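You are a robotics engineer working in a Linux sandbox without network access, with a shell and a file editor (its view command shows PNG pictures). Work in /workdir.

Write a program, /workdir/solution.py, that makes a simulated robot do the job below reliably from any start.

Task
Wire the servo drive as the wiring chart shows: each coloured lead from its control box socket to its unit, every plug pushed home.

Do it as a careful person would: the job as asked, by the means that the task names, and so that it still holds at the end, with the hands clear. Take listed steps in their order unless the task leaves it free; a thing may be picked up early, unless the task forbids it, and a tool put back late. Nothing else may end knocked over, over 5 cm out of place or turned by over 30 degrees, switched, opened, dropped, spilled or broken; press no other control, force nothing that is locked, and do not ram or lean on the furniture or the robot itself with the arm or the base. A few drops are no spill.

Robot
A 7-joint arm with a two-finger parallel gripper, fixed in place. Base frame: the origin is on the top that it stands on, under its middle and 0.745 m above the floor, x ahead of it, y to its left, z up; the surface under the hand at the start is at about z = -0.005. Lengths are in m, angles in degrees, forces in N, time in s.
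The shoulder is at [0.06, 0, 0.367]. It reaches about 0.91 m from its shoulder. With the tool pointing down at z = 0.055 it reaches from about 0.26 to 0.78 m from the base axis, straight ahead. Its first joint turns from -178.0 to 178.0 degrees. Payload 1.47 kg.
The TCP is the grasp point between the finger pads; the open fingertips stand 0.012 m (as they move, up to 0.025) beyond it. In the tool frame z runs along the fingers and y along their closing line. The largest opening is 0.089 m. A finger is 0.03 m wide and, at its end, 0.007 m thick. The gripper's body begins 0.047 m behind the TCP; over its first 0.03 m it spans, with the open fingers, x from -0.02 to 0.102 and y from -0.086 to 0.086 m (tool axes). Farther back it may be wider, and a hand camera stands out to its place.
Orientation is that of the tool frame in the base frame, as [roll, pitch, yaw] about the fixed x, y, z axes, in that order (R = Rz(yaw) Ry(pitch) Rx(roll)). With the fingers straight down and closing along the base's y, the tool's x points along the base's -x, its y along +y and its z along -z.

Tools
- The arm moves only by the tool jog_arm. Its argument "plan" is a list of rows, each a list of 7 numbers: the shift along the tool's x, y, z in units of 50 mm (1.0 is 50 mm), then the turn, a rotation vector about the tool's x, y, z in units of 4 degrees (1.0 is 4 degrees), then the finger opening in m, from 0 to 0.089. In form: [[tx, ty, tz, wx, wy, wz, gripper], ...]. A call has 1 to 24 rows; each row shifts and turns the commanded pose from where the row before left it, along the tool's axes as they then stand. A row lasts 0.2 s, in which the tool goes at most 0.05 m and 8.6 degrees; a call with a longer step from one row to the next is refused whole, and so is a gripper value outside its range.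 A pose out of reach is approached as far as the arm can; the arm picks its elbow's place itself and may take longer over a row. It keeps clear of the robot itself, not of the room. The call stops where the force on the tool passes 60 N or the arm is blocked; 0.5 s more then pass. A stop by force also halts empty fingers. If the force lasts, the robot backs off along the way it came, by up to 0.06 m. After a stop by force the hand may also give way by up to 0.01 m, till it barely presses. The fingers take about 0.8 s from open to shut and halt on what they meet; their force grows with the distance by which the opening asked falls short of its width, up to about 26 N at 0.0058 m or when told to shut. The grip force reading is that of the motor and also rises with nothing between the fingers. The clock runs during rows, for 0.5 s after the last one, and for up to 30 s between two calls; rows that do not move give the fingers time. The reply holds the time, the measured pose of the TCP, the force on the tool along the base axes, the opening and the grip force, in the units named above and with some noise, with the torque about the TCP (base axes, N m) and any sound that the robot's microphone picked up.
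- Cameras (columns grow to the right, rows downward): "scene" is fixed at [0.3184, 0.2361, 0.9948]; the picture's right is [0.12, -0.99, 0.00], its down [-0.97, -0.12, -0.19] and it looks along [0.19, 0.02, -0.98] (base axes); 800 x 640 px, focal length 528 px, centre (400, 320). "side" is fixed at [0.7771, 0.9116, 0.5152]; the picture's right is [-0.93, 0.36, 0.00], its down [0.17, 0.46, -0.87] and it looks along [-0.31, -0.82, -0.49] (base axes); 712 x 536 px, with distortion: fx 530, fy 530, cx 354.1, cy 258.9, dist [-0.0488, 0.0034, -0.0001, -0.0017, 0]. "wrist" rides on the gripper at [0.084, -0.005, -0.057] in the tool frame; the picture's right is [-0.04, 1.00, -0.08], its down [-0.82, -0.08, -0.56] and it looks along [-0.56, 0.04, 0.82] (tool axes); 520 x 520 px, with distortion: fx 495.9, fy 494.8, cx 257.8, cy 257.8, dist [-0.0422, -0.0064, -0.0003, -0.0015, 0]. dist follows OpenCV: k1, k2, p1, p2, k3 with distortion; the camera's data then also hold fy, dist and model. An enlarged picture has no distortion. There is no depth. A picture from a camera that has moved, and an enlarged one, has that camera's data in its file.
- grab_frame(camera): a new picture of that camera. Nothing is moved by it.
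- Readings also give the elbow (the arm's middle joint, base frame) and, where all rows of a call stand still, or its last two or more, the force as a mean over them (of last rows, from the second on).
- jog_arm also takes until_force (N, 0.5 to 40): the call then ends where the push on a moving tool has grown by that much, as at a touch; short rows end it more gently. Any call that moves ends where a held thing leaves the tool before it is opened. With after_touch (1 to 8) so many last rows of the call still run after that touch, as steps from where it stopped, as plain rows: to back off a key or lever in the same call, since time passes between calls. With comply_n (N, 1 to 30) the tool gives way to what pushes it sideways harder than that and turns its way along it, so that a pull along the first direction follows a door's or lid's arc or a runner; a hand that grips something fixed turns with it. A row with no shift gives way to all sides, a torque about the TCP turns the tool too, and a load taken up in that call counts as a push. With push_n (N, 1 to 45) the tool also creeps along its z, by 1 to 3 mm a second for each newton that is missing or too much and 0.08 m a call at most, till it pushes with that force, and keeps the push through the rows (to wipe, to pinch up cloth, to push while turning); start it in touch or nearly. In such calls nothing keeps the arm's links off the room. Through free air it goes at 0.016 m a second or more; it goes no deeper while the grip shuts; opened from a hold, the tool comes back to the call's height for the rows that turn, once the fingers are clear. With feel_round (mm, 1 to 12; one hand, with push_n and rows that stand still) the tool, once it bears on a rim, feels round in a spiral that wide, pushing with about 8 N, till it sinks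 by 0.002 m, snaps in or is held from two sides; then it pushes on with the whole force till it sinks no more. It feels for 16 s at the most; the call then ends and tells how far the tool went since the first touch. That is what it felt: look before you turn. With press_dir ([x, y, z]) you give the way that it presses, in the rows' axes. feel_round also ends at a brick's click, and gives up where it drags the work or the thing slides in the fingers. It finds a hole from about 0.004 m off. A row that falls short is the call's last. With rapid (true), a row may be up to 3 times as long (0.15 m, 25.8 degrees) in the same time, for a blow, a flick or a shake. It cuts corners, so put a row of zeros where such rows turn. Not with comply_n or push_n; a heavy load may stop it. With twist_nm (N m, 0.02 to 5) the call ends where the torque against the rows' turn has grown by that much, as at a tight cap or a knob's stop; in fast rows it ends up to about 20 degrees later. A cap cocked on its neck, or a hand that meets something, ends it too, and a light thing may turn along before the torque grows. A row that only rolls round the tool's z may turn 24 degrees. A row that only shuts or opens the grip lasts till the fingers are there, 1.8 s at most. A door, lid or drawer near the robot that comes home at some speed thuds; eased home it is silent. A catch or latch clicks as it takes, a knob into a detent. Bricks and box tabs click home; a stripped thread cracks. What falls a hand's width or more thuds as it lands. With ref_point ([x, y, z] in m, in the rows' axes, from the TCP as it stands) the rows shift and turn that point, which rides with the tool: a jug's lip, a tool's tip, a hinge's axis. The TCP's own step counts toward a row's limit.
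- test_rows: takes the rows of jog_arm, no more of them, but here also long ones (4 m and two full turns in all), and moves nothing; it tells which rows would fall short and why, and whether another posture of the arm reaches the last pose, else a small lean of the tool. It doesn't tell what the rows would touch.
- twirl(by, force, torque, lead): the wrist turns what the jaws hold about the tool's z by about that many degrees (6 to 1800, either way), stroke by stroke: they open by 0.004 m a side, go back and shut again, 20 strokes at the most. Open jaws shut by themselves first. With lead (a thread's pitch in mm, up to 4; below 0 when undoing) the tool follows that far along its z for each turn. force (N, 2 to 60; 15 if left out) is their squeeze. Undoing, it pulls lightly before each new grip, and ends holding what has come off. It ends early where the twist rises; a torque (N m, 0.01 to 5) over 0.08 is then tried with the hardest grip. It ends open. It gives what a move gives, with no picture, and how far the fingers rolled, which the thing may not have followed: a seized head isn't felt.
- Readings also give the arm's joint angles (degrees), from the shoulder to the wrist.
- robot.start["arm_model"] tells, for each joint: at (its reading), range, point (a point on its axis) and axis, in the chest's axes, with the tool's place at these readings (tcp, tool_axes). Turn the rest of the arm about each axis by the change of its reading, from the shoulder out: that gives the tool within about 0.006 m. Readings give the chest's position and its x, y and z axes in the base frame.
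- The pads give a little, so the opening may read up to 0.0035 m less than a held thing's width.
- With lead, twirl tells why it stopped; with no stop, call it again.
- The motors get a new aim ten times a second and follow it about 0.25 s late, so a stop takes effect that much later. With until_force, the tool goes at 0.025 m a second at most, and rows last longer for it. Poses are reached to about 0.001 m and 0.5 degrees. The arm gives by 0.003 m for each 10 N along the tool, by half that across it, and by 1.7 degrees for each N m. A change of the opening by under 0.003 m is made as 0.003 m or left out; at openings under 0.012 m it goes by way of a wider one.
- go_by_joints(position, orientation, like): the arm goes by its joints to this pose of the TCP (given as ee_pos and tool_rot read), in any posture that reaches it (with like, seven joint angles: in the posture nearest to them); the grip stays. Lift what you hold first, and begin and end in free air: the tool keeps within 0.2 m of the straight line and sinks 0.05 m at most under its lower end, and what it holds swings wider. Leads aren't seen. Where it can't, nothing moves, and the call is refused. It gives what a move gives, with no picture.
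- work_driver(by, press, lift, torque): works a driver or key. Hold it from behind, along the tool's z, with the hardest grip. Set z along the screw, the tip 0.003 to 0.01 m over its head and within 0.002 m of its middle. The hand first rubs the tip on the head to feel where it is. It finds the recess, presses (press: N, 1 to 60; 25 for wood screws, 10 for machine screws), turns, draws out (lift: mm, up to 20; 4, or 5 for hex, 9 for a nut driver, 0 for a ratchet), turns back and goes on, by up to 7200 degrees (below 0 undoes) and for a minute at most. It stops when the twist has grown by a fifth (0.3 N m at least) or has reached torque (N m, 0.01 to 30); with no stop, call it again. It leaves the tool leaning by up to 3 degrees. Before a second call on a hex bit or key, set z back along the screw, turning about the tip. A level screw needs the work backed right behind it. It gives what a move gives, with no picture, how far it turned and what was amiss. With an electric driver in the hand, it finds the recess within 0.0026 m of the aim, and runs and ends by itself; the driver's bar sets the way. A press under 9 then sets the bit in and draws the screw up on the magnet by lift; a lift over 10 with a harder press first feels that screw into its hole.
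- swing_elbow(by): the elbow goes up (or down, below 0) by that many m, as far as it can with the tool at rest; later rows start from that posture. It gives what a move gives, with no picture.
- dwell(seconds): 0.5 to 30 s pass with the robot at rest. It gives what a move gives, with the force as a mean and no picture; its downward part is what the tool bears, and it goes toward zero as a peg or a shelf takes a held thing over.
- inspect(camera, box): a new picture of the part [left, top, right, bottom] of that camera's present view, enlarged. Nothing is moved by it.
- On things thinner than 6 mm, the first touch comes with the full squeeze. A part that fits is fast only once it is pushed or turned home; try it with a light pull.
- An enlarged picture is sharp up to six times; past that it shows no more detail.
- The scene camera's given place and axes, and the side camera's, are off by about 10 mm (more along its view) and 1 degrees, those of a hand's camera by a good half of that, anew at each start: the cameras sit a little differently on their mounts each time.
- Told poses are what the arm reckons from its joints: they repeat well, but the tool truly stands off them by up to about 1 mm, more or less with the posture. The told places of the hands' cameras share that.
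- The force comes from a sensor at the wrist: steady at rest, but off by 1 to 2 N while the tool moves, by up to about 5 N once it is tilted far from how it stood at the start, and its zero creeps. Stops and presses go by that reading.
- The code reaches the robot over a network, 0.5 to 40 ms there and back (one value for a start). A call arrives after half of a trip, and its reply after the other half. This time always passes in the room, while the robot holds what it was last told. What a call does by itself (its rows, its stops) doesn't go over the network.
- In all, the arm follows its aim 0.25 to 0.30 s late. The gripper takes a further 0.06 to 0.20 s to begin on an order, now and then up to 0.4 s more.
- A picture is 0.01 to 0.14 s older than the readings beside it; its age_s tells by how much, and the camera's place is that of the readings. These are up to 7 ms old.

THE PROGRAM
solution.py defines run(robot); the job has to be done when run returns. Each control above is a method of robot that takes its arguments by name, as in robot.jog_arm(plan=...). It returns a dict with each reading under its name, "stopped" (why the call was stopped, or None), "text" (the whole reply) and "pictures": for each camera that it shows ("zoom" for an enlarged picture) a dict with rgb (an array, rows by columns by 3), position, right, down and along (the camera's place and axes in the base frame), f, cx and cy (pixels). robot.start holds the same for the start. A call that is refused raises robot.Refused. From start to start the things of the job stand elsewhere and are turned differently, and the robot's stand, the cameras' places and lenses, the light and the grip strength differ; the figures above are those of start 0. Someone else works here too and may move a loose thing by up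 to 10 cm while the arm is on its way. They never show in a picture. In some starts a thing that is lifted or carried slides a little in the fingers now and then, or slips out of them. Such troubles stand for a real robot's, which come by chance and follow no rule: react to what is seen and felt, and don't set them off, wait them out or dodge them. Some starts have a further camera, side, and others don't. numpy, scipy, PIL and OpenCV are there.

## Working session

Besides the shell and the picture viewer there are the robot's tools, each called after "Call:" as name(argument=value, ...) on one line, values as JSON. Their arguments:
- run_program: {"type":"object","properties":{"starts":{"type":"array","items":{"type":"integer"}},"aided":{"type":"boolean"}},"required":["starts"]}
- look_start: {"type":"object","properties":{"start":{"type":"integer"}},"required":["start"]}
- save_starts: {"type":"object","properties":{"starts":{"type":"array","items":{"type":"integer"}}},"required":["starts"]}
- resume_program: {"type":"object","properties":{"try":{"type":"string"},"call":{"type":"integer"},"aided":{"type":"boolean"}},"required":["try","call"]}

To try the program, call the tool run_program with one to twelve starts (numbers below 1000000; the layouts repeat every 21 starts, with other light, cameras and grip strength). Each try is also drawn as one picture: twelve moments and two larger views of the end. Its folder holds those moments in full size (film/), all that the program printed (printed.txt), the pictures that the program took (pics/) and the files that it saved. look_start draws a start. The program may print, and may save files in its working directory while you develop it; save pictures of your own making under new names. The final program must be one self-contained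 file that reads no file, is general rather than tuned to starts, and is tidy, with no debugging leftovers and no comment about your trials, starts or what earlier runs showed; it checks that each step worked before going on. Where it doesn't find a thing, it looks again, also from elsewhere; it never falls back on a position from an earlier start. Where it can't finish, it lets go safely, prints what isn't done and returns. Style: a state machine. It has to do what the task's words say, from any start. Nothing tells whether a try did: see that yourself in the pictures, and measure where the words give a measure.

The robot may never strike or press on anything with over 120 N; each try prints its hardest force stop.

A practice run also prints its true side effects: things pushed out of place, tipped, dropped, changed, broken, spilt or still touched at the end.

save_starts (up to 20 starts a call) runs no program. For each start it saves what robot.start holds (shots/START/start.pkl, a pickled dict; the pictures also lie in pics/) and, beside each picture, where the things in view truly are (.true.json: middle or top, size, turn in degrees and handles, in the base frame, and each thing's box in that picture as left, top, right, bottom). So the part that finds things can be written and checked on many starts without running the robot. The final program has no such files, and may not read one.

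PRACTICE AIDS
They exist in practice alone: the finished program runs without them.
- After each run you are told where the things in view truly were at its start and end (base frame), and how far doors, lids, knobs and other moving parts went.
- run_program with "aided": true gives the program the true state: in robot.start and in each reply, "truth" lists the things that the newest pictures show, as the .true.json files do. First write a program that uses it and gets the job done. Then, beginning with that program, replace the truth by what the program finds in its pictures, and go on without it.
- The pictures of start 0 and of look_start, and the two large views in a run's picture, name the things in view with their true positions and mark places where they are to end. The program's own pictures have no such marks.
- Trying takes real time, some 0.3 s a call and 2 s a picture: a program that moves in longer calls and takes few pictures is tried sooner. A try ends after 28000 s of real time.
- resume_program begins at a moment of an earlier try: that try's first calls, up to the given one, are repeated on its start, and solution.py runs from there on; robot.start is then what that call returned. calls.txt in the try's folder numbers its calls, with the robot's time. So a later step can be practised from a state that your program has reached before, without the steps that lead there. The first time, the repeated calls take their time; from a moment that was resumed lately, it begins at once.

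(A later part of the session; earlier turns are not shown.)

```bash
cd /workdir && cat src/h_job.py
```

```text
# ----------------------------------------------------------------------------------------------------- the job

class Job:
    """The state machine. Each state is a method that returns the next state, or raises Trouble.

    find_row > measure_sockets > read_chart > touch_table > survey
    survey > approach > pick > lay_out > survey
    survey > approach > pick > size_up > carry > find_hole > push_home > check_plug (> push_again > check_plug) > survey
    survey > review > report
    Trouble > recover > find_row or survey, and report after too many
    """

    def __init__(self, robot):
        self.robot = robot
        self.arm = Arm(robot)
        self.row = self.room = self.move = None
        self.target = None          # the pose that is taken to have the held plug home
        self.sockets = {}           # 0 to 3 on the control box and 4 to 7 on the units, each from the left
        self.labels = []
        self.wiring = {}            # for each colour its two sockets, the one that is farther from the robot first
        self.seated = {}            # for each socket with a plug in it, the move that put it there
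        self.home = {}              # for each socket whose plug is home, how far that was seen to stand off
        self.laid = None            # the colour of the lead that has just been laid out anew
        self.pluggings, self.layings, self.pushes = Counter(), Counter(), Counter()
        self.offsets = [0.0005 * UP]        # how far from their reckoned places the holes were felt
        self.holding = False
        self.no_load = np.zeros((2, 3))
        self.troubles = 0
        self.fresh_start = self.find_row

    @property
    def near(self):
        """1 if the robot stands to the right of the row's middle, else -1."""
        return np.sign(self.row.local(self.arm.shoulder)[0])

    @property
    def body_length(self):
        """The length of a plug's coloured body, which is made to the scale of the control box."""
        return BODY * gap(self.sockets[0], self.sockets[3]) / (3 * SOCKET_PITCH)

    def open_sockets(self, colour):
        return [socket for socket in self.wiring[colour] if socket not in self.seated]

    def socket_frame(self, socket):
        return Frame(self.sockets[socket], self.row.heading)

    def run(self):
        state = self.find_row
        while state:
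            try:
                state = state()
            except (Trouble, self.robot.Refused, ValueError, cv2.error) as trouble:
                print(f"{state.__name__}: {trouble}")
                self.troubles += 1
                state = self.report if state == self.recover else self.recover

    # Getting about.

    def way_to(self, pose):
        """The way to a pose, straight or over whatever is between."""
        ends = [self.arm.aim, pose]
        needed = min(0.015, 0.9 * self.room.clearance(ends, self.arm.opening))
        for height in (0.0, 0.16, 0.24, 0.3):
            way = [end.shifted((height - end.at[2]) * UP) for end in ends if end.at[2] < height] + [pose]
            if self.room.clearance(self.arm.steps(way, 0.02, 10)[0], self.arm.opening) >= needed:
                return way
        raise Trouble("there is no free way")

    def travel(self, pose):
        self.arm.go(*self.way_to(pose), settle=2)

    def go_to_middle(self):
        arm = self.arm
        arm.opening = WIDE
        middle = Pose(self.row.world([0, -0.17, 0.3]), self.row.heading)
        there = arm.move(*self.way_to(middle))
        if not there:
            arm.move(replace(arm.aim, at=middle.at))
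        if arm.twisted or not there:
            arm.swing_to(middle)

    def view_from(self, pose):
        """A picture from a pose; None, with the hand back in the middle, if the arm does not get there."""
        return self.arm.look() if self.arm.move(*self.way_to(pose), settle=2) else self.go_to_middle()

    def view_of(self, target, distance, turn=0.0, lean=0.0, roll=0.0):
        """A picture of the target, from as near to that attitude as the arm gets; None if it gets nowhere near.
        After a trouble the things are seen from another distance."""
        arm = self.arm
        distance *= (1.0, 1.07, 0.94)[self.troubles % 3]
        for tried in sorted(range(-50, 51, 5), key=lambda tried: abs(tried - roll)):
            pose = arm.looking_at(target, distance, Pose(target, self.row.heading + turn, lean, tried))
            in_the_open = pose.at[2] > 0.08 and gap(pose.at, arm.shoulder) > 0.26
            if in_the_open and arm.reaches(pose, 0.032) and self.room.clearance([pose], WIDE) > 0.025:
                return self.view_from(pose)
        return None

    def hand_mask(self, view):
        return view.covered([self.arm.pose.world(corners(*box)) for box in finger_boxes(self.arm.width - 0.004)[:6]])

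    def overview(self):
        """Looks over the table. A plug that is no longer in its socket counts as loose again."""
        self.go_to_middle()
        views = []
        for across in (-0.28, 0.28, 0):
            view = self.view_of(self.row.world([across * self.near, -0.2, 0]), 0.5, lean=-10)
            if view:
                views.append((view, self.hand_mask(view)))
        if self.arm.twisted:
            self.go_to_middle()
        for view, hand in views:
            masks = colour_masks(view)
            for socket, move in list(self.seated.items()):
                body = grid(self.socket_frame(socket).world([0, -BODY / 2, 0]), *self.row.axes[:2], 0.008, 0.02, 0.002)
                if view.shows(body).all() and view.marks(body, masks[move.colour] | hand).mean() < 0.2:
                    self.unseat(socket)
                    self.troubles += 1
        return Table(views, self.row, self.room, self.row.world([0, -0.2, 0]), 1.04, 0.56)

    def unseat(self, socket):
        del self.seated[socket], self.room.plugs[socket], self.pushes[socket]
        self.home.pop(socket, None)

    # States that find things.

    def find_row(self):
        """Finds the control box in the scene picture, with the arm drawn aside if need be, and then from close by."""
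        arm = self.arm
        for swing in (0, 50, -100, None):
            view = View(self.robot.grab_frame(camera="scene")["pictures"]["scene"])
            middle = view.eye + view.axes[2] * (BOX_HEIGHT - view.eye[2]) / view.axes[2, 2]
            score, row = find_control_box(view, middle, 1.2, 0.004, range(0, 360, 4))
            if score > 0.7:
                break
            if swing is None:
                raise Trouble("the control box is not to be seen")
            drawn_in = arm.shoulder + 0.3 * toward(arm.azimuth(arm.aim.at) + swing) + 0.1 * UP
            arm.go(arm.aim.shifted((drawn_in - arm.aim.at) * UP), Pose(drawn_in, arm.aim.heading + swing))
        azimuth = arm.azimuth(row.origin)
        self.row = row = Frame(row.origin, azimuth + (row.heading - azimuth) % 360)
        self.room = Room(row, UNIT_PLACES)
        middle, top = row.world([[0, -0.17, 0.3], [0, UNIT_DEPTH / 2, BOX_HEIGHT]])
        arm.go(arm.aim.shifted(min(0, -0.03 - row.local(arm.aim.at)[1]) * row.axes[1]))
        arm.move(Pose(middle, 180 + arm.azimuth(middle) - np.clip(arm.wrist_turn(arm.aim), -120, 120)))
        arm.swing_to(Pose(middle, row.heading))
        view = self.view_of(top, 0.33) or arm.look()
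        score, self.row = find_control_box(view, top, 0.36, 0.0015, row.heading + np.arange(-6, 7))
        if score < 0.62:
            raise Trouble("the control box is not where it seemed to be")
        self.room = Room(self.row, UNIT_PLACES)
        return self.measure_sockets

    def measure_sockets(self):
        """Sights the holes from many sides and distances, which also gives the error of the hand camera."""
        arm, near = self.arm, self.near
        sightings, self.sockets, arm.camera_error = [], {}, np.zeros(6)

        def sight(numbers, across, width, height, aside, *viewpoint):
            middle, target = self.row.world([[across, 0, SOCKET_HEIGHT], [across + aside, 0, SOCKET_HEIGHT]])
            view = self.view_of(target, *viewpoint)
            holes = dict(zip(numbers, find_holes(view, self.row, middle, width, height, len(numbers)) if view else []))
            if len(holes) == len(numbers):
                new = [(number, view.picture, view.project(hole)) for number, hole in holes.items()]
                *fit, misses = adjust(sightings + new, self.row, holes | self.sockets, arm.camera_error)
                if misses.max() < 6:
                    self.row, self.sockets, arm.camera_error = fit
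                    sightings.extend(new)

        square_on = (0, 0.26, 0, 25), (0, 0.2, 0, 25), (-0.08, 0.35, 0, 25), (0.08, 0.35, 0, 25)
        slanting = (0, 0.26, 30, 15, -30), (0, 0.26, 30, 10, 30), (0, 0.26, -25, 15, 30), (0, 0.26, -25, 10, -30)
        for viewpoint in square_on + slanting:
            sight((0, 1, 2, 3), 0.0, 0.165, 0.03 if sightings else 0.04, *viewpoint)
        for side, numbers in ((-1, (4, 5)), (1, (6, 7))):
            self.go_to_middle()
            viewpoints = ((0.26, -25, 22), (0.3, -15, 5), (0.22, -15, 12)) if side == near else (
                (0.22, 0, 25), (0.26, 25, 25), (0.32, 10, 20))
            for distance, turn, lean in viewpoints:
                sight(numbers, 0.227 * side, 0.19, 0.016, 0, distance, turn * near, lean)
        if any(sum(seen == number for seen, _, _ in sightings) < (5 if number < 4 else 2) for number in range(8)):
            raise Trouble("not all sockets were found")
        self.labels = [[] for _ in range(8)]
        for number, picture, _ in sightings:
            label = socket_label(View(picture, arm.camera_error), self.row, self.sockets[number], number < 4)
            if label is not None:
                self.labels[number].append(label)
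        self.room = Room(self.row, [self.row.local(self.sockets[number])[0] for number in range(4, 8)])
        return self.read_chart

    def read_chart(self):
        """Matches the letters and names on the chart with those over the sockets."""
        self.go_to_middle()
        for across, distance, lean in ((0, 0.5, 52), (-0.1, 0.55, 48), (0.1, 0.55, 48), (0, 0.42, 58)):
            target = self.row.world([across, 0.16, 0.28])
            view = self.view_of(target, distance, lean=lean)
            bars = chart_bars(view, grid(target, self.row.axes[0], -UP, 0.8, 0.4, 0.001)) if view else []
            if sorted(colour for colour, _ in bars) != sorted(COLOURS):
                continue
            letters, names = chart_lines(view, bars)
            outlets, units = pair_up(letters, self.labels[:4]), pair_up(names, self.labels[4:])
            if outlets is not None and units is not None:
                for (colour, _), *pair in zip(bars, outlets.tolist(), (units + 4).tolist()):
                    self.wiring[colour] = sorted(pair, key=lambda n: self.near * self.row.local(self.sockets[n])[0])
                return self.touch_table
        raise Trouble("the chart could not be read")

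    def touch_table(self):
        """Feels for the table's height on a free spot."""
        arm, things = self.arm, self.overview().points(COLOURS)
        spots = grid(self.row.world([0, -0.15, 0]), *self.row.axes[:2], 0.24, 0.2, 0.02).reshape(-1, 3)
        spot = max(spots, key=lambda spot: min(gap(spot, things), 0.06) - 0.05 * gap(spot, self.row.origin))
        pose = Pose(spot + TIP * UP, self.row.heading)
        arm.opening = 0.02
        self.travel(pose.shifted(0.02 * UP))
        missed = arm.move(pose.shifted(-0.012 * UP), step=0.001, until_force=3)
        self.room.table = arm.pose.at[2] - TIP
        arm.go(pose.shifted(0.1 * UP))
        if missed or abs(self.room.table - spot[2]) > 0.005:
            raise Trouble("the table is not where it seemed to be")
        self.fresh_start = self.survey
        return self.survey

    # States that handle the leads.

    def survey(self):
        if len(self.seated) == 8:
            return self.review
        self.move = move = Planner(self, self.overview(), 0.0015).choose()
        if not move:
            raise Trouble("no lead is seen that can be gripped")
        (self.layings if move.way else self.pluggings)[move.colour] += 1
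        self.troubles += self.layings[move.colour] > 2
        return self.approach if self.troubles < MOST_TROUBLES else self.report

    def approach(self):
        """Looks at the lead from close over it and sets the grip right."""
        for _ in range(3):
            move, over = self.move, self.move.grip.backed(0.075)
            self.arm.opening = 0.06 if self.room.clearance([over], 0.06) > 0.003 else move.opening
            self.travel(over)
            view = self.arm.look()
            table = Table([(view, self.hand_mask(view))], self.row, self.room, move.grip.at, 0.24, 0.24)
            self.move = Planner(self, table).refine(move)
            if not self.move:
                raise Trouble("the lead is not where it was, or can't be gripped")
            if gap(self.move.grip.at, move.grip.at) < 0.008:
                return self.pick
        raise Trouble("the lead keeps moving")

    def take(self, grip, opening, closed=0.0):
        """Comes down along the fingers to a pose and closes them, just clear of whatever they touch there."""
        arm = self.arm
        arm.opening = opening
        arm.go(*self.way_to(grip.backed(0.05)), settle=4)
        self.no_load = arm.load
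        if not arm.move(grip.backed(0.001), step=0.004, until_force=4):
            if norm(arm.pose.at - grip.at) > 0.006:
                raise Trouble("the fingers met something")
            grip = grip.backed(-grip.local(arm.pose.at)[2])
        arm.go_exactly(grip)
        bearing = (self.no_load[0] - arm.load[0]) @ grip.axes[:, 2]
        if bearing > 2:
            arm.go(arm.aim.backed(0.0004 * bearing), settle=2)
        arm.grip(closed)

    def pick(self):
        self.target = None
        self.take(self.move.grip, self.move.opening)
        self.check_hold()
        return self.lay_out if self.move.way else self.size_up

    def check_hold(self):
        least, most = (0.012, 0.0185) if self.move.plug else (0.0008, 0.0055)
        self.holding = least < self.arm.width < most
        if not self.holding:
            raise Trouble("the fingers don't hold the lead")

    def tow(self, *poses):
        """Takes the held lead as near to each pose as the arm gets. It goes on after a tug that does not last."""
        arm = self.arm
        for pose in poses:
            for tries_left in (2, 1, 0):
                arm.move(pose, step=0.02, until_force=TOW)
                self.check_hold()
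                if not arm.reading["stopped"]:
                    break
                if norm(arm.load[0] - self.no_load[0]) > 2 or not tries_left:
                    raise Trouble("the lead has caught on something")

    def lay_out(self):
        arm, move = self.arm, self.move
        self.tow(arm.aim.backed(0.006), *move.way)
        if arm.aim.at[2] > move.way[-1].at[2] + 0.01:
            raise Trouble("the arm fell short")
        self.laid, self.pluggings[move.colour] = move.colour, 0
        self.let_go()
        return self.survey

    def size_up(self):
        """Looks how the plug has come to sit between the fingers. One with its nose well up is gripped anew."""
        arm, move = self.arm, self.move
        middle = move.plug.frame.world([0, (move.plug.length - self.body_length) / 2, arm.width / 2 - PLUG_RADIUS])
        centred = arm.pose.world(arm.pose.local(middle) * [1, 0, 1])
        plug = replace(move.plug, frame=Frame(centred, arm.pose.heading), length=self.body_length)
        tilt = plug_tilt(arm.look(), plug, arm.width / 2)
        self.move = replace(move, plug=replace(plug, tilt=tilt))
        if tilt < 4 or move.plug.tilt:
            return self.carry
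        self.let_go()
        return self.approach

    def carry(self):
        """Takes the plug to just before its socket, and levels it as far as there is room."""
        arm, move = self.arm, self.move
        tip, bottom = arm.pose.local(move.plug.tip(arm.pose.heading)), self.socket_frame(move.socket).world([0, PIN, 0])
        for home in move.homes:
            home = replace(home, lean=max(home.lean, move.grip.lean - move.plug.tilt)).placing(tip, bottom)
            way = carrying(arm.aim, home)
            if arm.can_follow(*way, home):
                self.move, self.target = replace(move, homes=(home,)), home
                self.tow(*way)
                return self.find_hole
        raise Trouble("the arm can't take the plug to its socket from here")

    def short_of_home(self):
        return (self.target.at - self.arm.pose.at) @ self.row.axes[1]

    def tipped_home(self, tilt):
        """The pose that has the pin home if the plug is held with its nose up by that much.
        The hand is tipped to level the plug, as far as there is room."""
        home = self.move.homes[0]
        rear, tip = self.socket_frame(self.move.socket).world([[0, -BODY, 0], [0, PIN, 0]])
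        level = replace(home, lean=home.lean - tilt).placing(home.local(rear), rear)
        for share in np.linspace(1, 0, 11):
            pose = home.blend(level, share).placing(level.local(tip), tip)
            if self.arm.reaches(pose, 0.012) and self.room.clearance([pose], 0.022) > 0.002:
                break
        return pose

    def press(self, push):
        """One step toward pushing the plug with that force, giving way to what pushes or tilts its pin."""
        arm, target = self.arm, self.target
        right, ahead, _ = self.row.axes
        pin = target.local(self.sockets[self.move.socket] + 0.7 * PIN * ahead)
        force, torque = arm.load - self.no_load
        tilt = 7.0 * (torque - np.cross(arm.pose.axes @ pin, force))
        error = force + push * ahead
        least_lean = min(target.lean, self.move.homes[0].lean - 4)
        attitude = replace(arm.aim, heading=np.clip(arm.aim.heading + tilt[2], target.heading - 6, target.heading + 6),
                           lean=np.clip(arm.aim.lean + tilt @ right, least_lean, target.lean + 10))
        shift = 0.00025 * (error + (error @ ahead) * ahead)
        arm.move(attitude.placing(pin, arm.aim.world(pin) + shift), step=0.002, settle=3)
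        if arm.width < 0.002:
            self.check_hold()

    def find_hole(self):
        """Tries the pin where the hole is expected, going by the plugs so far, and then round it, till it goes in."""
        arm, home, ahead = self.arm, self.move.homes[0], self.row.axes[1]
        tip = self.sockets[self.move.socket] + PIN * ahead
        arm.sounds, inside = "", PIN / 2
        for left, tilt in SEARCH:
            self.target = self.tipped_home(tilt).shifted(left * home.axes[:, 1] + np.median(self.offsets, 0))
            arm.go_exactly(self.target.shifted(-(PIN + 0.008) * ahead), step=0.004)
            self.no_load = arm.load
            arm.move(self.target, step=0.002, until_force=3)
            arm.move(arm.aim, settle=2)
            touch = self.short_of_home()
            for push in (6, 9, 12, 14, 14):
                self.press(push)
                if self.short_of_home() < max(touch - 0.0025, inside):
                    offset = self.row.local(arm.pose.world(home.local(tip))) - self.row.local(tip)
                    if norm(offset[::2]) < 0.003:
                        self.offsets.append(offset[::2] @ self.row.axes[::2])
                    return self.push_home
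            inside = touch - 0.0025
            arm.go(arm.pose.shifted(-0.005 * ahead), step=0.003)
            self.check_hold()
        raise Trouble("the pin does not find the hole")

    def push(self, most):
        """Pushes harder and harder till the plug has snapped in, once more after that, and eases off again.
        It gives up where the fingers have slid along the plug nearly to the socket."""
        arm = self.arm
        fingertips = np.concatenate([corners(*box) for box in finger_boxes(arm.width)[:2]])
        for push in [*range(16, most + 1, 4), most]:
            snapped = "snap" in arm.sounds
            self.press(push)
            slid = self.row.local(arm.pose.world(fingertips))[:, 1].max() > -0.0025
            if snapped or slid or arm.reading["stopped"]:
                break
        arm.move(arm.pose, step=0.002, settle=2)
        self.press(2)
        self.press(0)

    def push_home(self):
        move = self.move
        self.seated[move.socket], self.holding = move, False
        self.room.add_plug(move.socket, self.socket_frame(move.socket))
        self.push(40)
        self.let_go()
        return self.check_plug

    def plug_views(self):
        """Pictures of the plug of the present move, from close over it and then from farther off."""
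        yield self.view_from(self.move.homes[0].backed(0.075))
        for distance in (0.23, 0.3):
            yield self.view_of(self.socket_frame(self.move.socket).world([0, -BODY, 0]), distance, lean=10)

    def stand_off(self):
        """Looks how far the plug of the present move stands off its socket."""
        move = self.move
        self.arm.opening = 0.06
        for view in filter(None, self.plug_views()):
            reach = plug_reach(view, move.colour, self.socket_frame(move.socket))
            if reach:
                return reach - self.body_length
        self.unseat(move.socket)
        raise Trouble(f"the {move.colour} plug is not seen in its socket")

    def check_plug(self):
        """A plug is home if it looks so, and has snapped in or has not yielded to a second push."""
        move, off = self.move, self.stand_off()
        snapped = "snap" in self.arm.sounds and off < 2 * HOME
        if not snapped and (off > HOME or not self.pushes[move.socket]):
            return self.push_again
        self.home[move.socket] = off
        self.laid, self.pluggings[move.colour], self.layings[move.colour] = None, 0, 0
        return self.survey

    def push_again(self):
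        """Grips a plug that is not home anew and pushes it by its body. Next time, if its pin is well in, it is pushed
        from behind its shoulder. After that it is given up, to be drawn out and laid down."""
        arm, move, ahead = self.arm, self.move, self.row.axes[1]
        self.target = move.homes[0]
        self.troubles += 1
        self.pushes[move.socket] += 1
        self.home.pop(move.socket, None)
        off = self.stand_off()
        behind, closed = (0.026, 0.0105) if self.pushes[move.socket] == 2 and off < 0.01 else (0.0, 0.0)
        self.take(self.target.shifted(-(off + behind) * ahead), 0.024, closed)
        if not behind and (self.pushes[move.socket] > 1 or arm.width < 1.5 * PLUG_RADIUS):
            self.unseat(move.socket)
            self.check_hold()
            raise Trouble(f"the {move.colour} plug does not go home")
        arm.sounds = ""
        for push in (4, 8, 12):
            self.press(push)
        self.push(44)
        arm.move(arm.aim.shifted(-behind / 6 * ahead))
        self.let_go()
        return self.check_plug

    def let_go(self):
        self.holding = False
        self.arm.grip(max(0.024, self.arm.opening))
        self.arm.move(self.arm.aim.backed(0.06), step=0.02, until_force=TOW)

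    # States that begin anew, or end.

    def recover(self):
        """Lays a held lead back, half way if it was being laid out, or else where it is. Gets the hand clear."""
        arm, move = self.arm, self.move
        arm.move(arm.pose, step=0.002)
        if self.holding:
            way = [move.grip.backed(0.003)]
            if move.way:
                way = [way[0].shifted((arm.aim.at - move.grip.at) * [0.5, 0.5, 0])]
            elif self.target and gap(arm.aim.at, self.target.at) < 2 * PIN:
                out = arm.aim.shifted((self.short_of_home() - 2 * PIN) * self.row.axes[1])
                arm.move(out, step=0.003)
                way = [out.backed(0.045), move.grip.backed(0.085)] + way
            if not arm.move(*way, step=0.02, until_force=TOW):
                arm.move(arm.aim.shifted((way[-1].at - arm.aim.at) * UP), step=0.004, until_force=TOW)
        if self.holding or arm.aim.at[2] < 0.12:
            self.let_go()
        return self.fresh_start if self.troubles < MOST_TROUBLES else self.report

    def review(self):
        """Looks from close by whether every plug is still home."""
        for socket, self.move in list(self.seated.items()):
            self.go_to_middle()
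            if socket not in self.home or self.stand_off() > self.home[socket] + HOME:
                return self.push_again
        self.go_to_middle()
        return self.report

    def report(self):
        done = [colour for colour, sockets in self.wiring.items() if all(socket in self.home for socket in sockets)]
        undone = [colour for colour in COLOURS if colour not in done]
        print(f"Not done, not home at both ends: {', '.join(undone)}." if undone else "All four leads are wired.")


def run(robot):
    Job(robot).run()
```

```bash
cd /workdir && cat src/a_base.py src/b_arm.py src/c_row.py src/d_room.py
```

```text
"""Wires the servo drive as its chart shows.

A state machine (class Job) finds the row of units, measures the sockets, reads the chart and then takes one plug
after the other to its socket. Lengths are in m, angles in degrees, forces in N.
"""
from collections import Counter
from contextlib import suppress
from dataclasses import dataclass, replace
from functools import cache
from itertools import product

import cv2
import numpy as np
from scipy import ndimage
from scipy.optimize import least_squares, linear_sum_assignment
from scipy.spatial.distance import cdist
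from scipy.spatial.transform import Rotation

UP = np.array([0.0, 0.0, 1.0])
COLOURS = ("red", "yellow", "green", "blue")

# The hand.
WIDE = 0.089                # full opening
TIP = 0.025                 # nearly shut fingertips beyond the TCP
PINCH = 0.018               # opening round a cable
LEAN, UNIT_LEAN = 4.0, 12.0     # the hand leans back from a plug's pin, which keeps its body off the tall units

# Rough shapes of the things; places and exact sizes are measured.
SOCKET_HEIGHT = 0.042
SOCKET_RADIUS = 0.0047
SOCKET_PITCH = 0.042
BOX_HEIGHT = 0.088
UNIT_DEPTH = 0.07
UNIT_PLACES = (-0.28, -0.17, 0.17, 0.28)
PLUG_RADIUS = 0.008
BODY, PIN, BOOT = 0.029, 0.012, 0.009       # lengths of a plug's coloured body, its pin and its black boot
BOOT_RADIUS, CABLE_RADIUS = 0.0045, 0.002
CABLE_LENGTH = 0.345
SPREAD = 0.04               # how far to either side the plugs of a lead hang when it is held by its middle

TOW = 5.0                   # the most that a lead is pulled with, which leaves its other plug in its socket
HOME = 0.0025               # a plug that is seen to stand off its socket by more is not home
MOST_TROUBLES = 30

# A hole is felt for so far to the left, and as if the plug were held with its nose up by so much.
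SEARCH = [(0.002 * left, 1.7 * tilt) for left, tilt in (
    (0, 0), (0, 2), (0, -2), (0, 4), (0, 6), (0, 8), (0, 10), (1, -1), (-1, -1), (1, 1), (-1, 1), (0, -4))]


class Trouble(Exception):
    """A step did not work."""


# ---------------------------------------------------------------------------------------------------- geometry

def toward(heading):
    return np.array([np.cos(np.radians(heading)), np.sin(np.radians(heading)), 0.0])


def heading_of(vector):
    return float(np.degrees(np.arctan2(vector[1], vector[0])))


def wrap(angle):
    return (angle + 180.0) % 360.0 - 180.0


def norm(vector):
    return np.linalg.norm(vector, axis=-1)


def gap(points, others):
    """The least distance, seen from above, between two sets of points."""
    return cdist(np.atleast_2d(points)[:, :2], np.atleast_2d(others)[:, :2]).min(initial=np.inf)


def lengths_along(line):
    return np.r_[0, np.cumsum(norm(np.diff(line, axis=0)))]


def corners(low, high):
    return np.array(list(product(*zip(low, high))))


@dataclass(frozen=True)
class Frame:
    """Level axes at a place: to the right, ahead along the heading, and up."""
    origin: np.ndarray
    heading: float

    @property
    def axes(self):
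        return np.array([toward(self.heading - 90), toward(self.heading), UP])

    def world(self, local):
        return self.origin + np.asarray(local, float) @ self.axes

    def local(self, world):
        return (np.asarray(world, float) - self.origin) @ self.axes.T


@dataclass(frozen=True)
class Pose:
    """A pose of the TCP. The camera looks along the heading, which is not wrapped, so that it tells the wrist's turn.
    With lean the fingers point ahead, with roll to the left."""
    at: np.ndarray
    heading: float
    lean: float = 0.0
    roll: float = 0.0

    @property
    def axes(self):
        turn = Rotation.from_euler("ZXY", [self.heading, self.roll, -self.lean], degrees=True)
        return turn.as_matrix() * [-1, 1, -1]

    @staticmethod
    def of(reading, near_heading):
        axes = Rotation.from_euler("xyz", reading["tool_rot"], degrees=True).as_matrix()
        heading, roll, pitch = Rotation.from_matrix(axes * [-1, 1, -1]).as_euler("ZXY", degrees=True)
        return Pose(np.array(reading["ee_pos"], float), near_heading + wrap(heading - near_heading), -pitch, roll)

    def world(self, local):
        return self.at + np.asarray(local, float) @ self.axes.T

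    def local(self, world):
        return (np.asarray(world, float) - self.at) @ self.axes

    def shifted(self, shift):
        return replace(self, at=self.at + shift)

    def backed(self, distance):
        return self.shifted(-distance * self.axes[:, 2])

    def placing(self, local, world):
        """The pose of the same attitude that has a point of the tool at a place."""
        return self.shifted(world - self.world(local))

    def blend(self, other, share):
        return Pose(*(a + share * (b - a) for a, b in zip(vars(self).values(), vars(other).values())))


class View:
    """A picture with its camera. The error is a shift and a turn of the camera, in its own axes."""

    def __init__(self, picture, error=np.zeros(6)):
        told = np.array([picture["right"], picture["down"], picture["along"]], float)
        self.picture = picture
        self.rgb = np.ascontiguousarray(picture["rgb"], np.uint8)
        self.eye = np.array(picture["position"], float) + error[:3] @ told
        self.axes = Rotation.from_rotvec(error[3:]).as_matrix() @ told
        self.focal = np.array([picture["f"], picture.get("fy", picture["f"])], float)
        self.centre = np.array([picture["cx"], picture["cy"]], float) - 0.5
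        self.dist = np.array(picture.get("dist", np.zeros(5)), float)

    def project(self, points):
        seen = (np.asarray(points, float) - self.eye) @ self.axes.T
        x, y = np.moveaxis(seen[..., :2] / np.maximum(seen[..., 2:], 0.01), -1, 0)
        k1, k2, p1, p2, k3 = self.dist
        rr = np.minimum(x * x + y * y, 1.0)
        radial = 1 + rr * (k1 + rr * (k2 + rr * k3)) + 2 * (p1 * y + p2 * x)
        return np.stack([x * radial + p2 * rr, y * radial + p1 * rr], -1) * self.focal + self.centre

    def shows(self, points, border=2):
        pixels = self.project(points)
        return np.all((pixels >= border) & (pixels < np.array(self.rgb.shape[1::-1]) - 1 - border), -1)

    def sample(self, points, image=None):
        """The picture, or an image of its size, at a two-dimensional array of places."""
        pixels = self.project(points).astype(np.float32)
        image = self.rgb if image is None else image
        return cv2.remap(image, pixels, None, cv2.INTER_LINEAR, borderMode=cv2.BORDER_REPLICATE)

    def marks(self, points, mask):
        return (self.sample(points, mask.astype(np.float32)) > 0.5) & self.shows(points)

    def covered(self, solids):
        """The mask of the pixels that convex solids, each given by its corners, cover."""
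        mask = np.zeros(self.rgb.shape[:2], np.uint8)
        for solid in solids:
            if ((solid - self.eye) @ self.axes[2]).max() > 0.02:
                cv2.fillConvexPoly(mask, cv2.convexHull(self.project(solid).round().astype(np.int32)), 1)
        return mask > 0


def grid(origin, across, down, width, height, step):
    """Places on a plane round the origin, as the rows and columns of an image."""
    columns = np.arange(-round(width / step / 2), round(width / step / 2) + 1) * step
    rows = np.arange(-round(height / step / 2), round(height / step / 2) + 1) * step
    return origin + columns[None, :, None] * across + rows[:, None, None] * down


def peak(score):
    return np.unravel_index(np.argmax(score), score.shape)


def correlate(image, kernel):
    return cv2.filter2D(image.astype(np.float32), -1, kernel.astype(np.float32), borderType=cv2.BORDER_REPLICATE)


# ----------------------------------------------------------------------------------------------------- the arm

class Arm:
    """Moves the tool through poses and keeps track of the commanded one."""

    def __init__(self, robot):
        self.robot = robot
        self.reading = start = robot.start
        model = start["arm_model"]
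        joints = np.array(model["point"], float)
        self.shoulder = np.array(start["chest position"], float) + joints[1]
        self.stretch = norm(joints[3] - joints[1]) + norm(joints[5] - joints[3])
        wrist = (joints[5] - model["tcp"]) @ Pose.of(start, 0.0).axes
        self.wrist_back, self.wrist_aside = -wrist[2], norm(wrist[:2])
        self.aim = Pose.of(start, 180 + self.azimuth(start["ee_pos"]) - start["joint angles"][6])
        self.opening = WIDE
        self.camera_error = np.zeros(6)
        self.first_pose = self.aim
        self.sounds = ""

    @property
    def pose(self):
        return Pose.of(self.reading, self.aim.heading)

    @property
    def load(self):
        """The force on the tool and the torque about the TCP."""
        return np.array([self.reading.get("mean force", self.reading["contact_force"]), self.reading["torque"]], float)

    @property
    def width(self):
        return self.reading["grip_width"]

    @property
    def twisted(self):
        angles = self.reading["joint angles"]
        return abs(angles[2]) > 45 or abs(angles[4]) > 60

    def azimuth(self, place):
        return heading_of(place - self.shoulder)

    def wrist(self, pose):
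        return pose.backed(self.wrist_back).at

    def wrist_turn(self, pose):
        """The last joint's angle at this pose with the elbow up."""
        return 180 + self.azimuth(self.wrist(pose)) - pose.heading

    def reaches(self, pose, spare):
        flange = pose.local(self.shoulder) + [0, 0, self.wrist_back]
        distance = np.hypot(norm(flange[:2]) - self.wrist_aside, flange[2])
        folded = gap(self.wrist(pose), self.shoulder) < 0.23 + spare
        return distance < self.stretch - spare and not folded and abs(self.wrist_turn(pose)) < 180

    def looking_at(self, target, distance, attitude):
        """The pose of that attitude which has the target in the middle of the hand camera's picture."""
        view = View(self.robot.start["pictures"]["wrist"], self.camera_error)
        return attitude.placing(self.first_pose.local(view.eye + distance * view.axes[2]), target)

    def look(self):
        return View(self.robot.grab_frame(camera="wrist")["pictures"]["wrist"], self.camera_error)

    def steps(self, poses, step, turn):
        """Poses along the way and the rows that lead to them."""
        way, rows, last = [], [], self.aim
        for pose in poses:
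            angle = norm([pose.heading - last.heading, pose.lean - last.lean, pose.roll - last.roll])
            count = int(max(1, np.ceil(norm(pose.at - last.at) / step), np.ceil(angle / turn)))
            way += [last.blend(pose, (i + 1) / count) for i in range(count)]
            last = pose
        for before, after in zip([self.aim] + way, way):
            spin = Rotation.from_matrix(before.axes.T @ after.axes).as_rotvec(degrees=True)
            rows.append([*(before.local(after.at) / 0.05).tolist(), *(spin / 4).tolist(), self.opening])
        return way, rows

    def can_follow(self, *poses):
        return "would fall short" not in self.robot.test_rows(plan=self.steps(poses, 0.1, 25)[1][:24])["text"]

    def move(self, *poses, step=0.04, turn=6.0, settle=0, **options):
        """Goes through the poses; False where the arm was stopped or fell short."""
        way, rows = self.steps(poses + poses[-1:] * settle, step, turn)
        for first in range(0, len(rows), 24):
            self.reading = self.robot.jog_arm(plan=rows[first:first + 24], **options)
            self.sounds += str(self.reading.get("heard", ""))
            self.aim = way[first:first + 24][-1]
            if self.reading["stopped"] or "out of reach" in self.reading["text"]:
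                self.aim = self.pose
                return False
        return True

    def go(self, *poses, **options):
        if not self.move(*poses, **options):
            raise Trouble("the arm was stopped" if self.reading["stopped"] else "the arm fell short")

    def go_exactly(self, pose, **options):
        """Goes to a pose and then makes up for what the arm stays behind it."""
        self.go(pose, settle=2, **options)
        for _ in range(3):
            miss = pose.at - self.pose.at
            if 0.0006 < norm(miss) and norm(self.aim.at + miss - pose.at) < 0.004:
                self.go(self.aim.shifted(0.7 * miss), settle=2)

    def swing_to(self, pose):
        """Goes by the joints to a pose, or else to near it, and ends with the elbow up and the arm untwisted."""
        like = [self.azimuth(pose.at), 0, 0, 120, 0, 60, self.wrist_turn(pose)]
        orientation = Rotation.from_matrix(pose.axes).as_euler("xyz", degrees=True).tolist()
        for out, up in product((0, 0.04, 0.08), repeat=2):
            position = pose.at + out * toward(like[0]) + up * UP
            with suppress(self.robot.Refused):
                self.reading = self.robot.go_by_joints(position=position.tolist(), orientation=orientation, like=like)
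                self.aim = Pose.of(self.reading, 180 + like[0] - self.reading["joint angles"][6])
                return
        raise Trouble("the arm finds no way to swing round")

    def grip(self, opening):
        self.opening = float(opening)
        self.move(self.aim, settle=2)


# --------------------------------------------------------------------------------------- the units and sockets

def find_control_box(view, middle, size, step, headings):
    """Matches the top of the control box, with its display and keys. Gives the score and the frame of the row:
    on the table, at the middle of the box's front, heading into the box."""
    places = grid(middle, toward(0), toward(90), size, size, step)
    image = np.log(view.sample(places).mean(2) + 10.0)
    shown = view.shows(places)
    patch = grid(np.zeros(3), toward(0), toward(90), 0.19, 0.19, step)
    best = (-1.0, None)
    for heading in headings:
        right, ahead, _ = np.moveaxis(Frame(np.zeros(3), heading).local(patch), -1, 0)
        top = (abs(right) < 0.086) & (abs(ahead) < 0.033)
        display = (abs(right + 0.026) < 0.031) & (abs(ahead + 0.007) < 0.014)
        keys = (abs(ahead - 0.024) < 0.006) & (abs(right % 0.042 - 0.021) < 0.013)
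        light = ~(display | keys)
        weight = top / top.sum()
        pattern = (light - light[top].mean()) / light[top].std() * weight
        variance = np.maximum(correlate(image ** 2, weight) - correlate(image, weight) ** 2, 0)
        score = correlate(image, pattern) / np.sqrt(variance + 0.02) * shown
        if score.max() > best[0]:
            front = places[peak(score)] - UNIT_DEPTH / 2 * toward(heading) - BOX_HEIGHT * UP
            best = (float(score.max()), Frame(front, float(heading)))
    return best


def hole_scores(view, places, step):
    """How well each place of a front face is ringed, all round, by the edge of a dark hole."""
    image = cv2.GaussianBlur(np.log(view.sample(places).mean(2) + 12.0).astype(np.float32), (0, 0), 0.0003 / step)
    down, across = np.gradient(image, step * 1000)
    best = np.zeros_like(image)
    for radius in np.array([0.92, 1.0, 1.08]) * SOCKET_RADIUS / step:
        edges = []
        for angle in np.arange(0, 360, 11.25):
            x, y, _ = toward(angle)
            shift = np.array([[1, 0, -x * radius], [0, 1, -y * radius]])
            edges.append(cv2.warpAffine((x * across + y * down).astype(np.float32), shift, image.shape[::-1]))
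        best = np.maximum(best, np.mean(edges, 0) - 0.8 * np.std(edges, 0))
    return best * view.shows(places, 14)


def find_holes(view, row, middle, width, height, count):
    """The places of the best few holes on a part of the front faces, from left to right."""
    step = 0.0004
    places = grid(middle, row.axes[0], -UP, width, height, step)
    score = hole_scores(view, places, step)
    found = []
    while len(found) < count and score.max() > 0.015:
        r, c = peak(score)
        near = np.s_[max(r - 3, 0):r + 4, max(c - 3, 0):c + 4]
        weight = np.maximum(score[near] - 0.5 * score[r, c], 0)
        found.append((places[near] * weight[..., None]).sum((0, 1)) / weight.sum())
        score[:, max(c - 70, 0):c + 70] = 0
    return sorted(found, key=lambda place: row.local(place)[0])


def adjust(sightings, row, sockets, camera_error):
    """Fits the line of sockets and the hand camera's error to sightings (socket, picture, pixel).
    Gives the row, the sockets, the error and each sighting's miss in pixels."""
    numbers = sorted(sockets)

    def model(x):
        frame = Frame(row.world(x[6:9]), row.heading + np.degrees(x[9]))
        offsets = x[10:].reshape(-1, 3)
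        return frame, {n: frame.world(offset + SOCKET_HEIGHT * UP) for n, offset in zip(numbers, offsets)}

    def misses(x):
        places = model(x)[1]
        return np.array([View(picture, x[:6]).project(places[n]) - pixel for n, picture, pixel in sightings])

    def residuals(x):
        offsets = x[10:].reshape(-1, 3)
        return np.r_[misses(x).ravel() / 1.0, x[:3] / 0.005, x[3:6] / 0.01, x[6:9] / 0.03,
                     offsets[:, 1:].ravel() / 0.0005, offsets[:4, 0].sum() / 0.0005,
                     (np.diff(offsets[:4, 0]) - SOCKET_PITCH) / 0.003]

    start = np.r_[camera_error, np.zeros(4), np.ravel([[row.local(sockets[n])[0], 0, 0] for n in numbers])]
    x = least_squares(residuals, start, loss="soft_l1", f_scale=2.0, x_scale=0.001).x
    return *model(x), x[:6], norm(misses(x))


# ----------------------------------------------------------------------------------------------- room to move

def finger_boxes(opening):
    """The fingers as boxes (low and high corner) in the tool's axes."""
    tip, inner = TIP - 0.0125 * (opening / WIDE) ** 3, opening / 2
    parts = [(0.015, 0.007, -0.025, tip), (0.011, 0.012, -0.025, tip - 0.004), (0.014, 0.02, -0.047, tip - 0.036),
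             (0.008, 0.042, -0.085, tip - 0.055)]
    return [((-x, side * inner, top), (x, side * (inner + thick), end))
            for x, thick, top, end in parts for side in (-1, 1)]


@cache
def hand_points(opening):
    """Points that fill the fingers, the gripper's body, its camera and the wrist, in the tool's axes."""
    body = [((-0.02, -0.05, -0.08), (0.02, 0.05, -0.047)), ((-0.03, -0.05, -0.1), (0.03, 0.05, -0.08)),
            ((-0.04, -0.05, -0.29), (0.04, 0.05, -0.1)), ((-0.056, -0.02, -0.125), (-0.03, 0.02, -0.082)),
            ((0.075, -0.02, -0.085), (0.112, 0.02, -0.047))]
    return np.array([point for low, high in finger_boxes(opening) + body for point in
                     product(*(np.linspace(a, b, int(abs(b - a) / 0.025) + 2) for a, b in zip(low, high)))])


def distance_to(boxes, points):
    """Each point's distance from the nearest of the boxes, which are given as (frame, low corner, high corner)."""
    distance = np.full(np.shape(points)[:-1], np.inf)
    for frame, low, high in boxes:
        local = frame.local(points)
        distance = np.minimum(distance, norm(np.maximum(np.maximum(low - local, local - high), 0)))
    return distance


class Room:
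    """What the hand has to keep clear of, as boxes."""

    def __init__(self, row, unit_places):
        base = Frame(np.zeros(3), 90.0)
        self.table = row.origin[2]
        self.bodies = [(row, (-0.093, 0, 0), (0.093, UNIT_DEPTH, BOX_HEIGHT + 0.004))]
        self.bodies += [(row, (u - 0.042, 0, 0), (u + 0.042, UNIT_DEPTH, 0.076)) for u in unit_places]
        self.fittings = [(row, (u - half, 0.005, 0.07), (u + half, UNIT_DEPTH, top))
                         for u in unit_places for half, top in ((0.047, 0.135), (0.02, 0.17))]
        self.stand = [(base, (-0.145, -0.13, -0.02), (0.14, 0.225, 0.102)), (base, (-0.04, -0.1, 0), (0.16, 0.1, 0.45))]
        self.chart = [(row, (-0.45, 0.09, 0), (0.45, 0.5, 0.42)), (row, (-2, 0.2, 0), (2, 1, 2))]
        self.plugs = {}

    @property
    def boxes(self):
        return self.bodies + self.fittings + self.stand + self.chart + list(self.plugs.values())

    def add_plug(self, socket, frame):
        self.plugs[socket] = frame, (-PLUG_RADIUS, -BODY - BOOT, -PLUG_RADIUS), (PLUG_RADIUS, 0, PLUG_RADIUS)

    def clearance(self, poses, opening):
        hand = hand_points(opening)
        points = np.array([pose.world(hand) for pose in poses])
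        over_table = points[:, hand[:, 2] < -0.02, 2].min() - self.table
        return min(distance_to(self.boxes, points).min(), over_table)


def solids(boxes, margin=0.0):
    return [frame.world(corners(np.array(low) - margin, np.array(high) + margin)) for frame, low, high in boxes]
```

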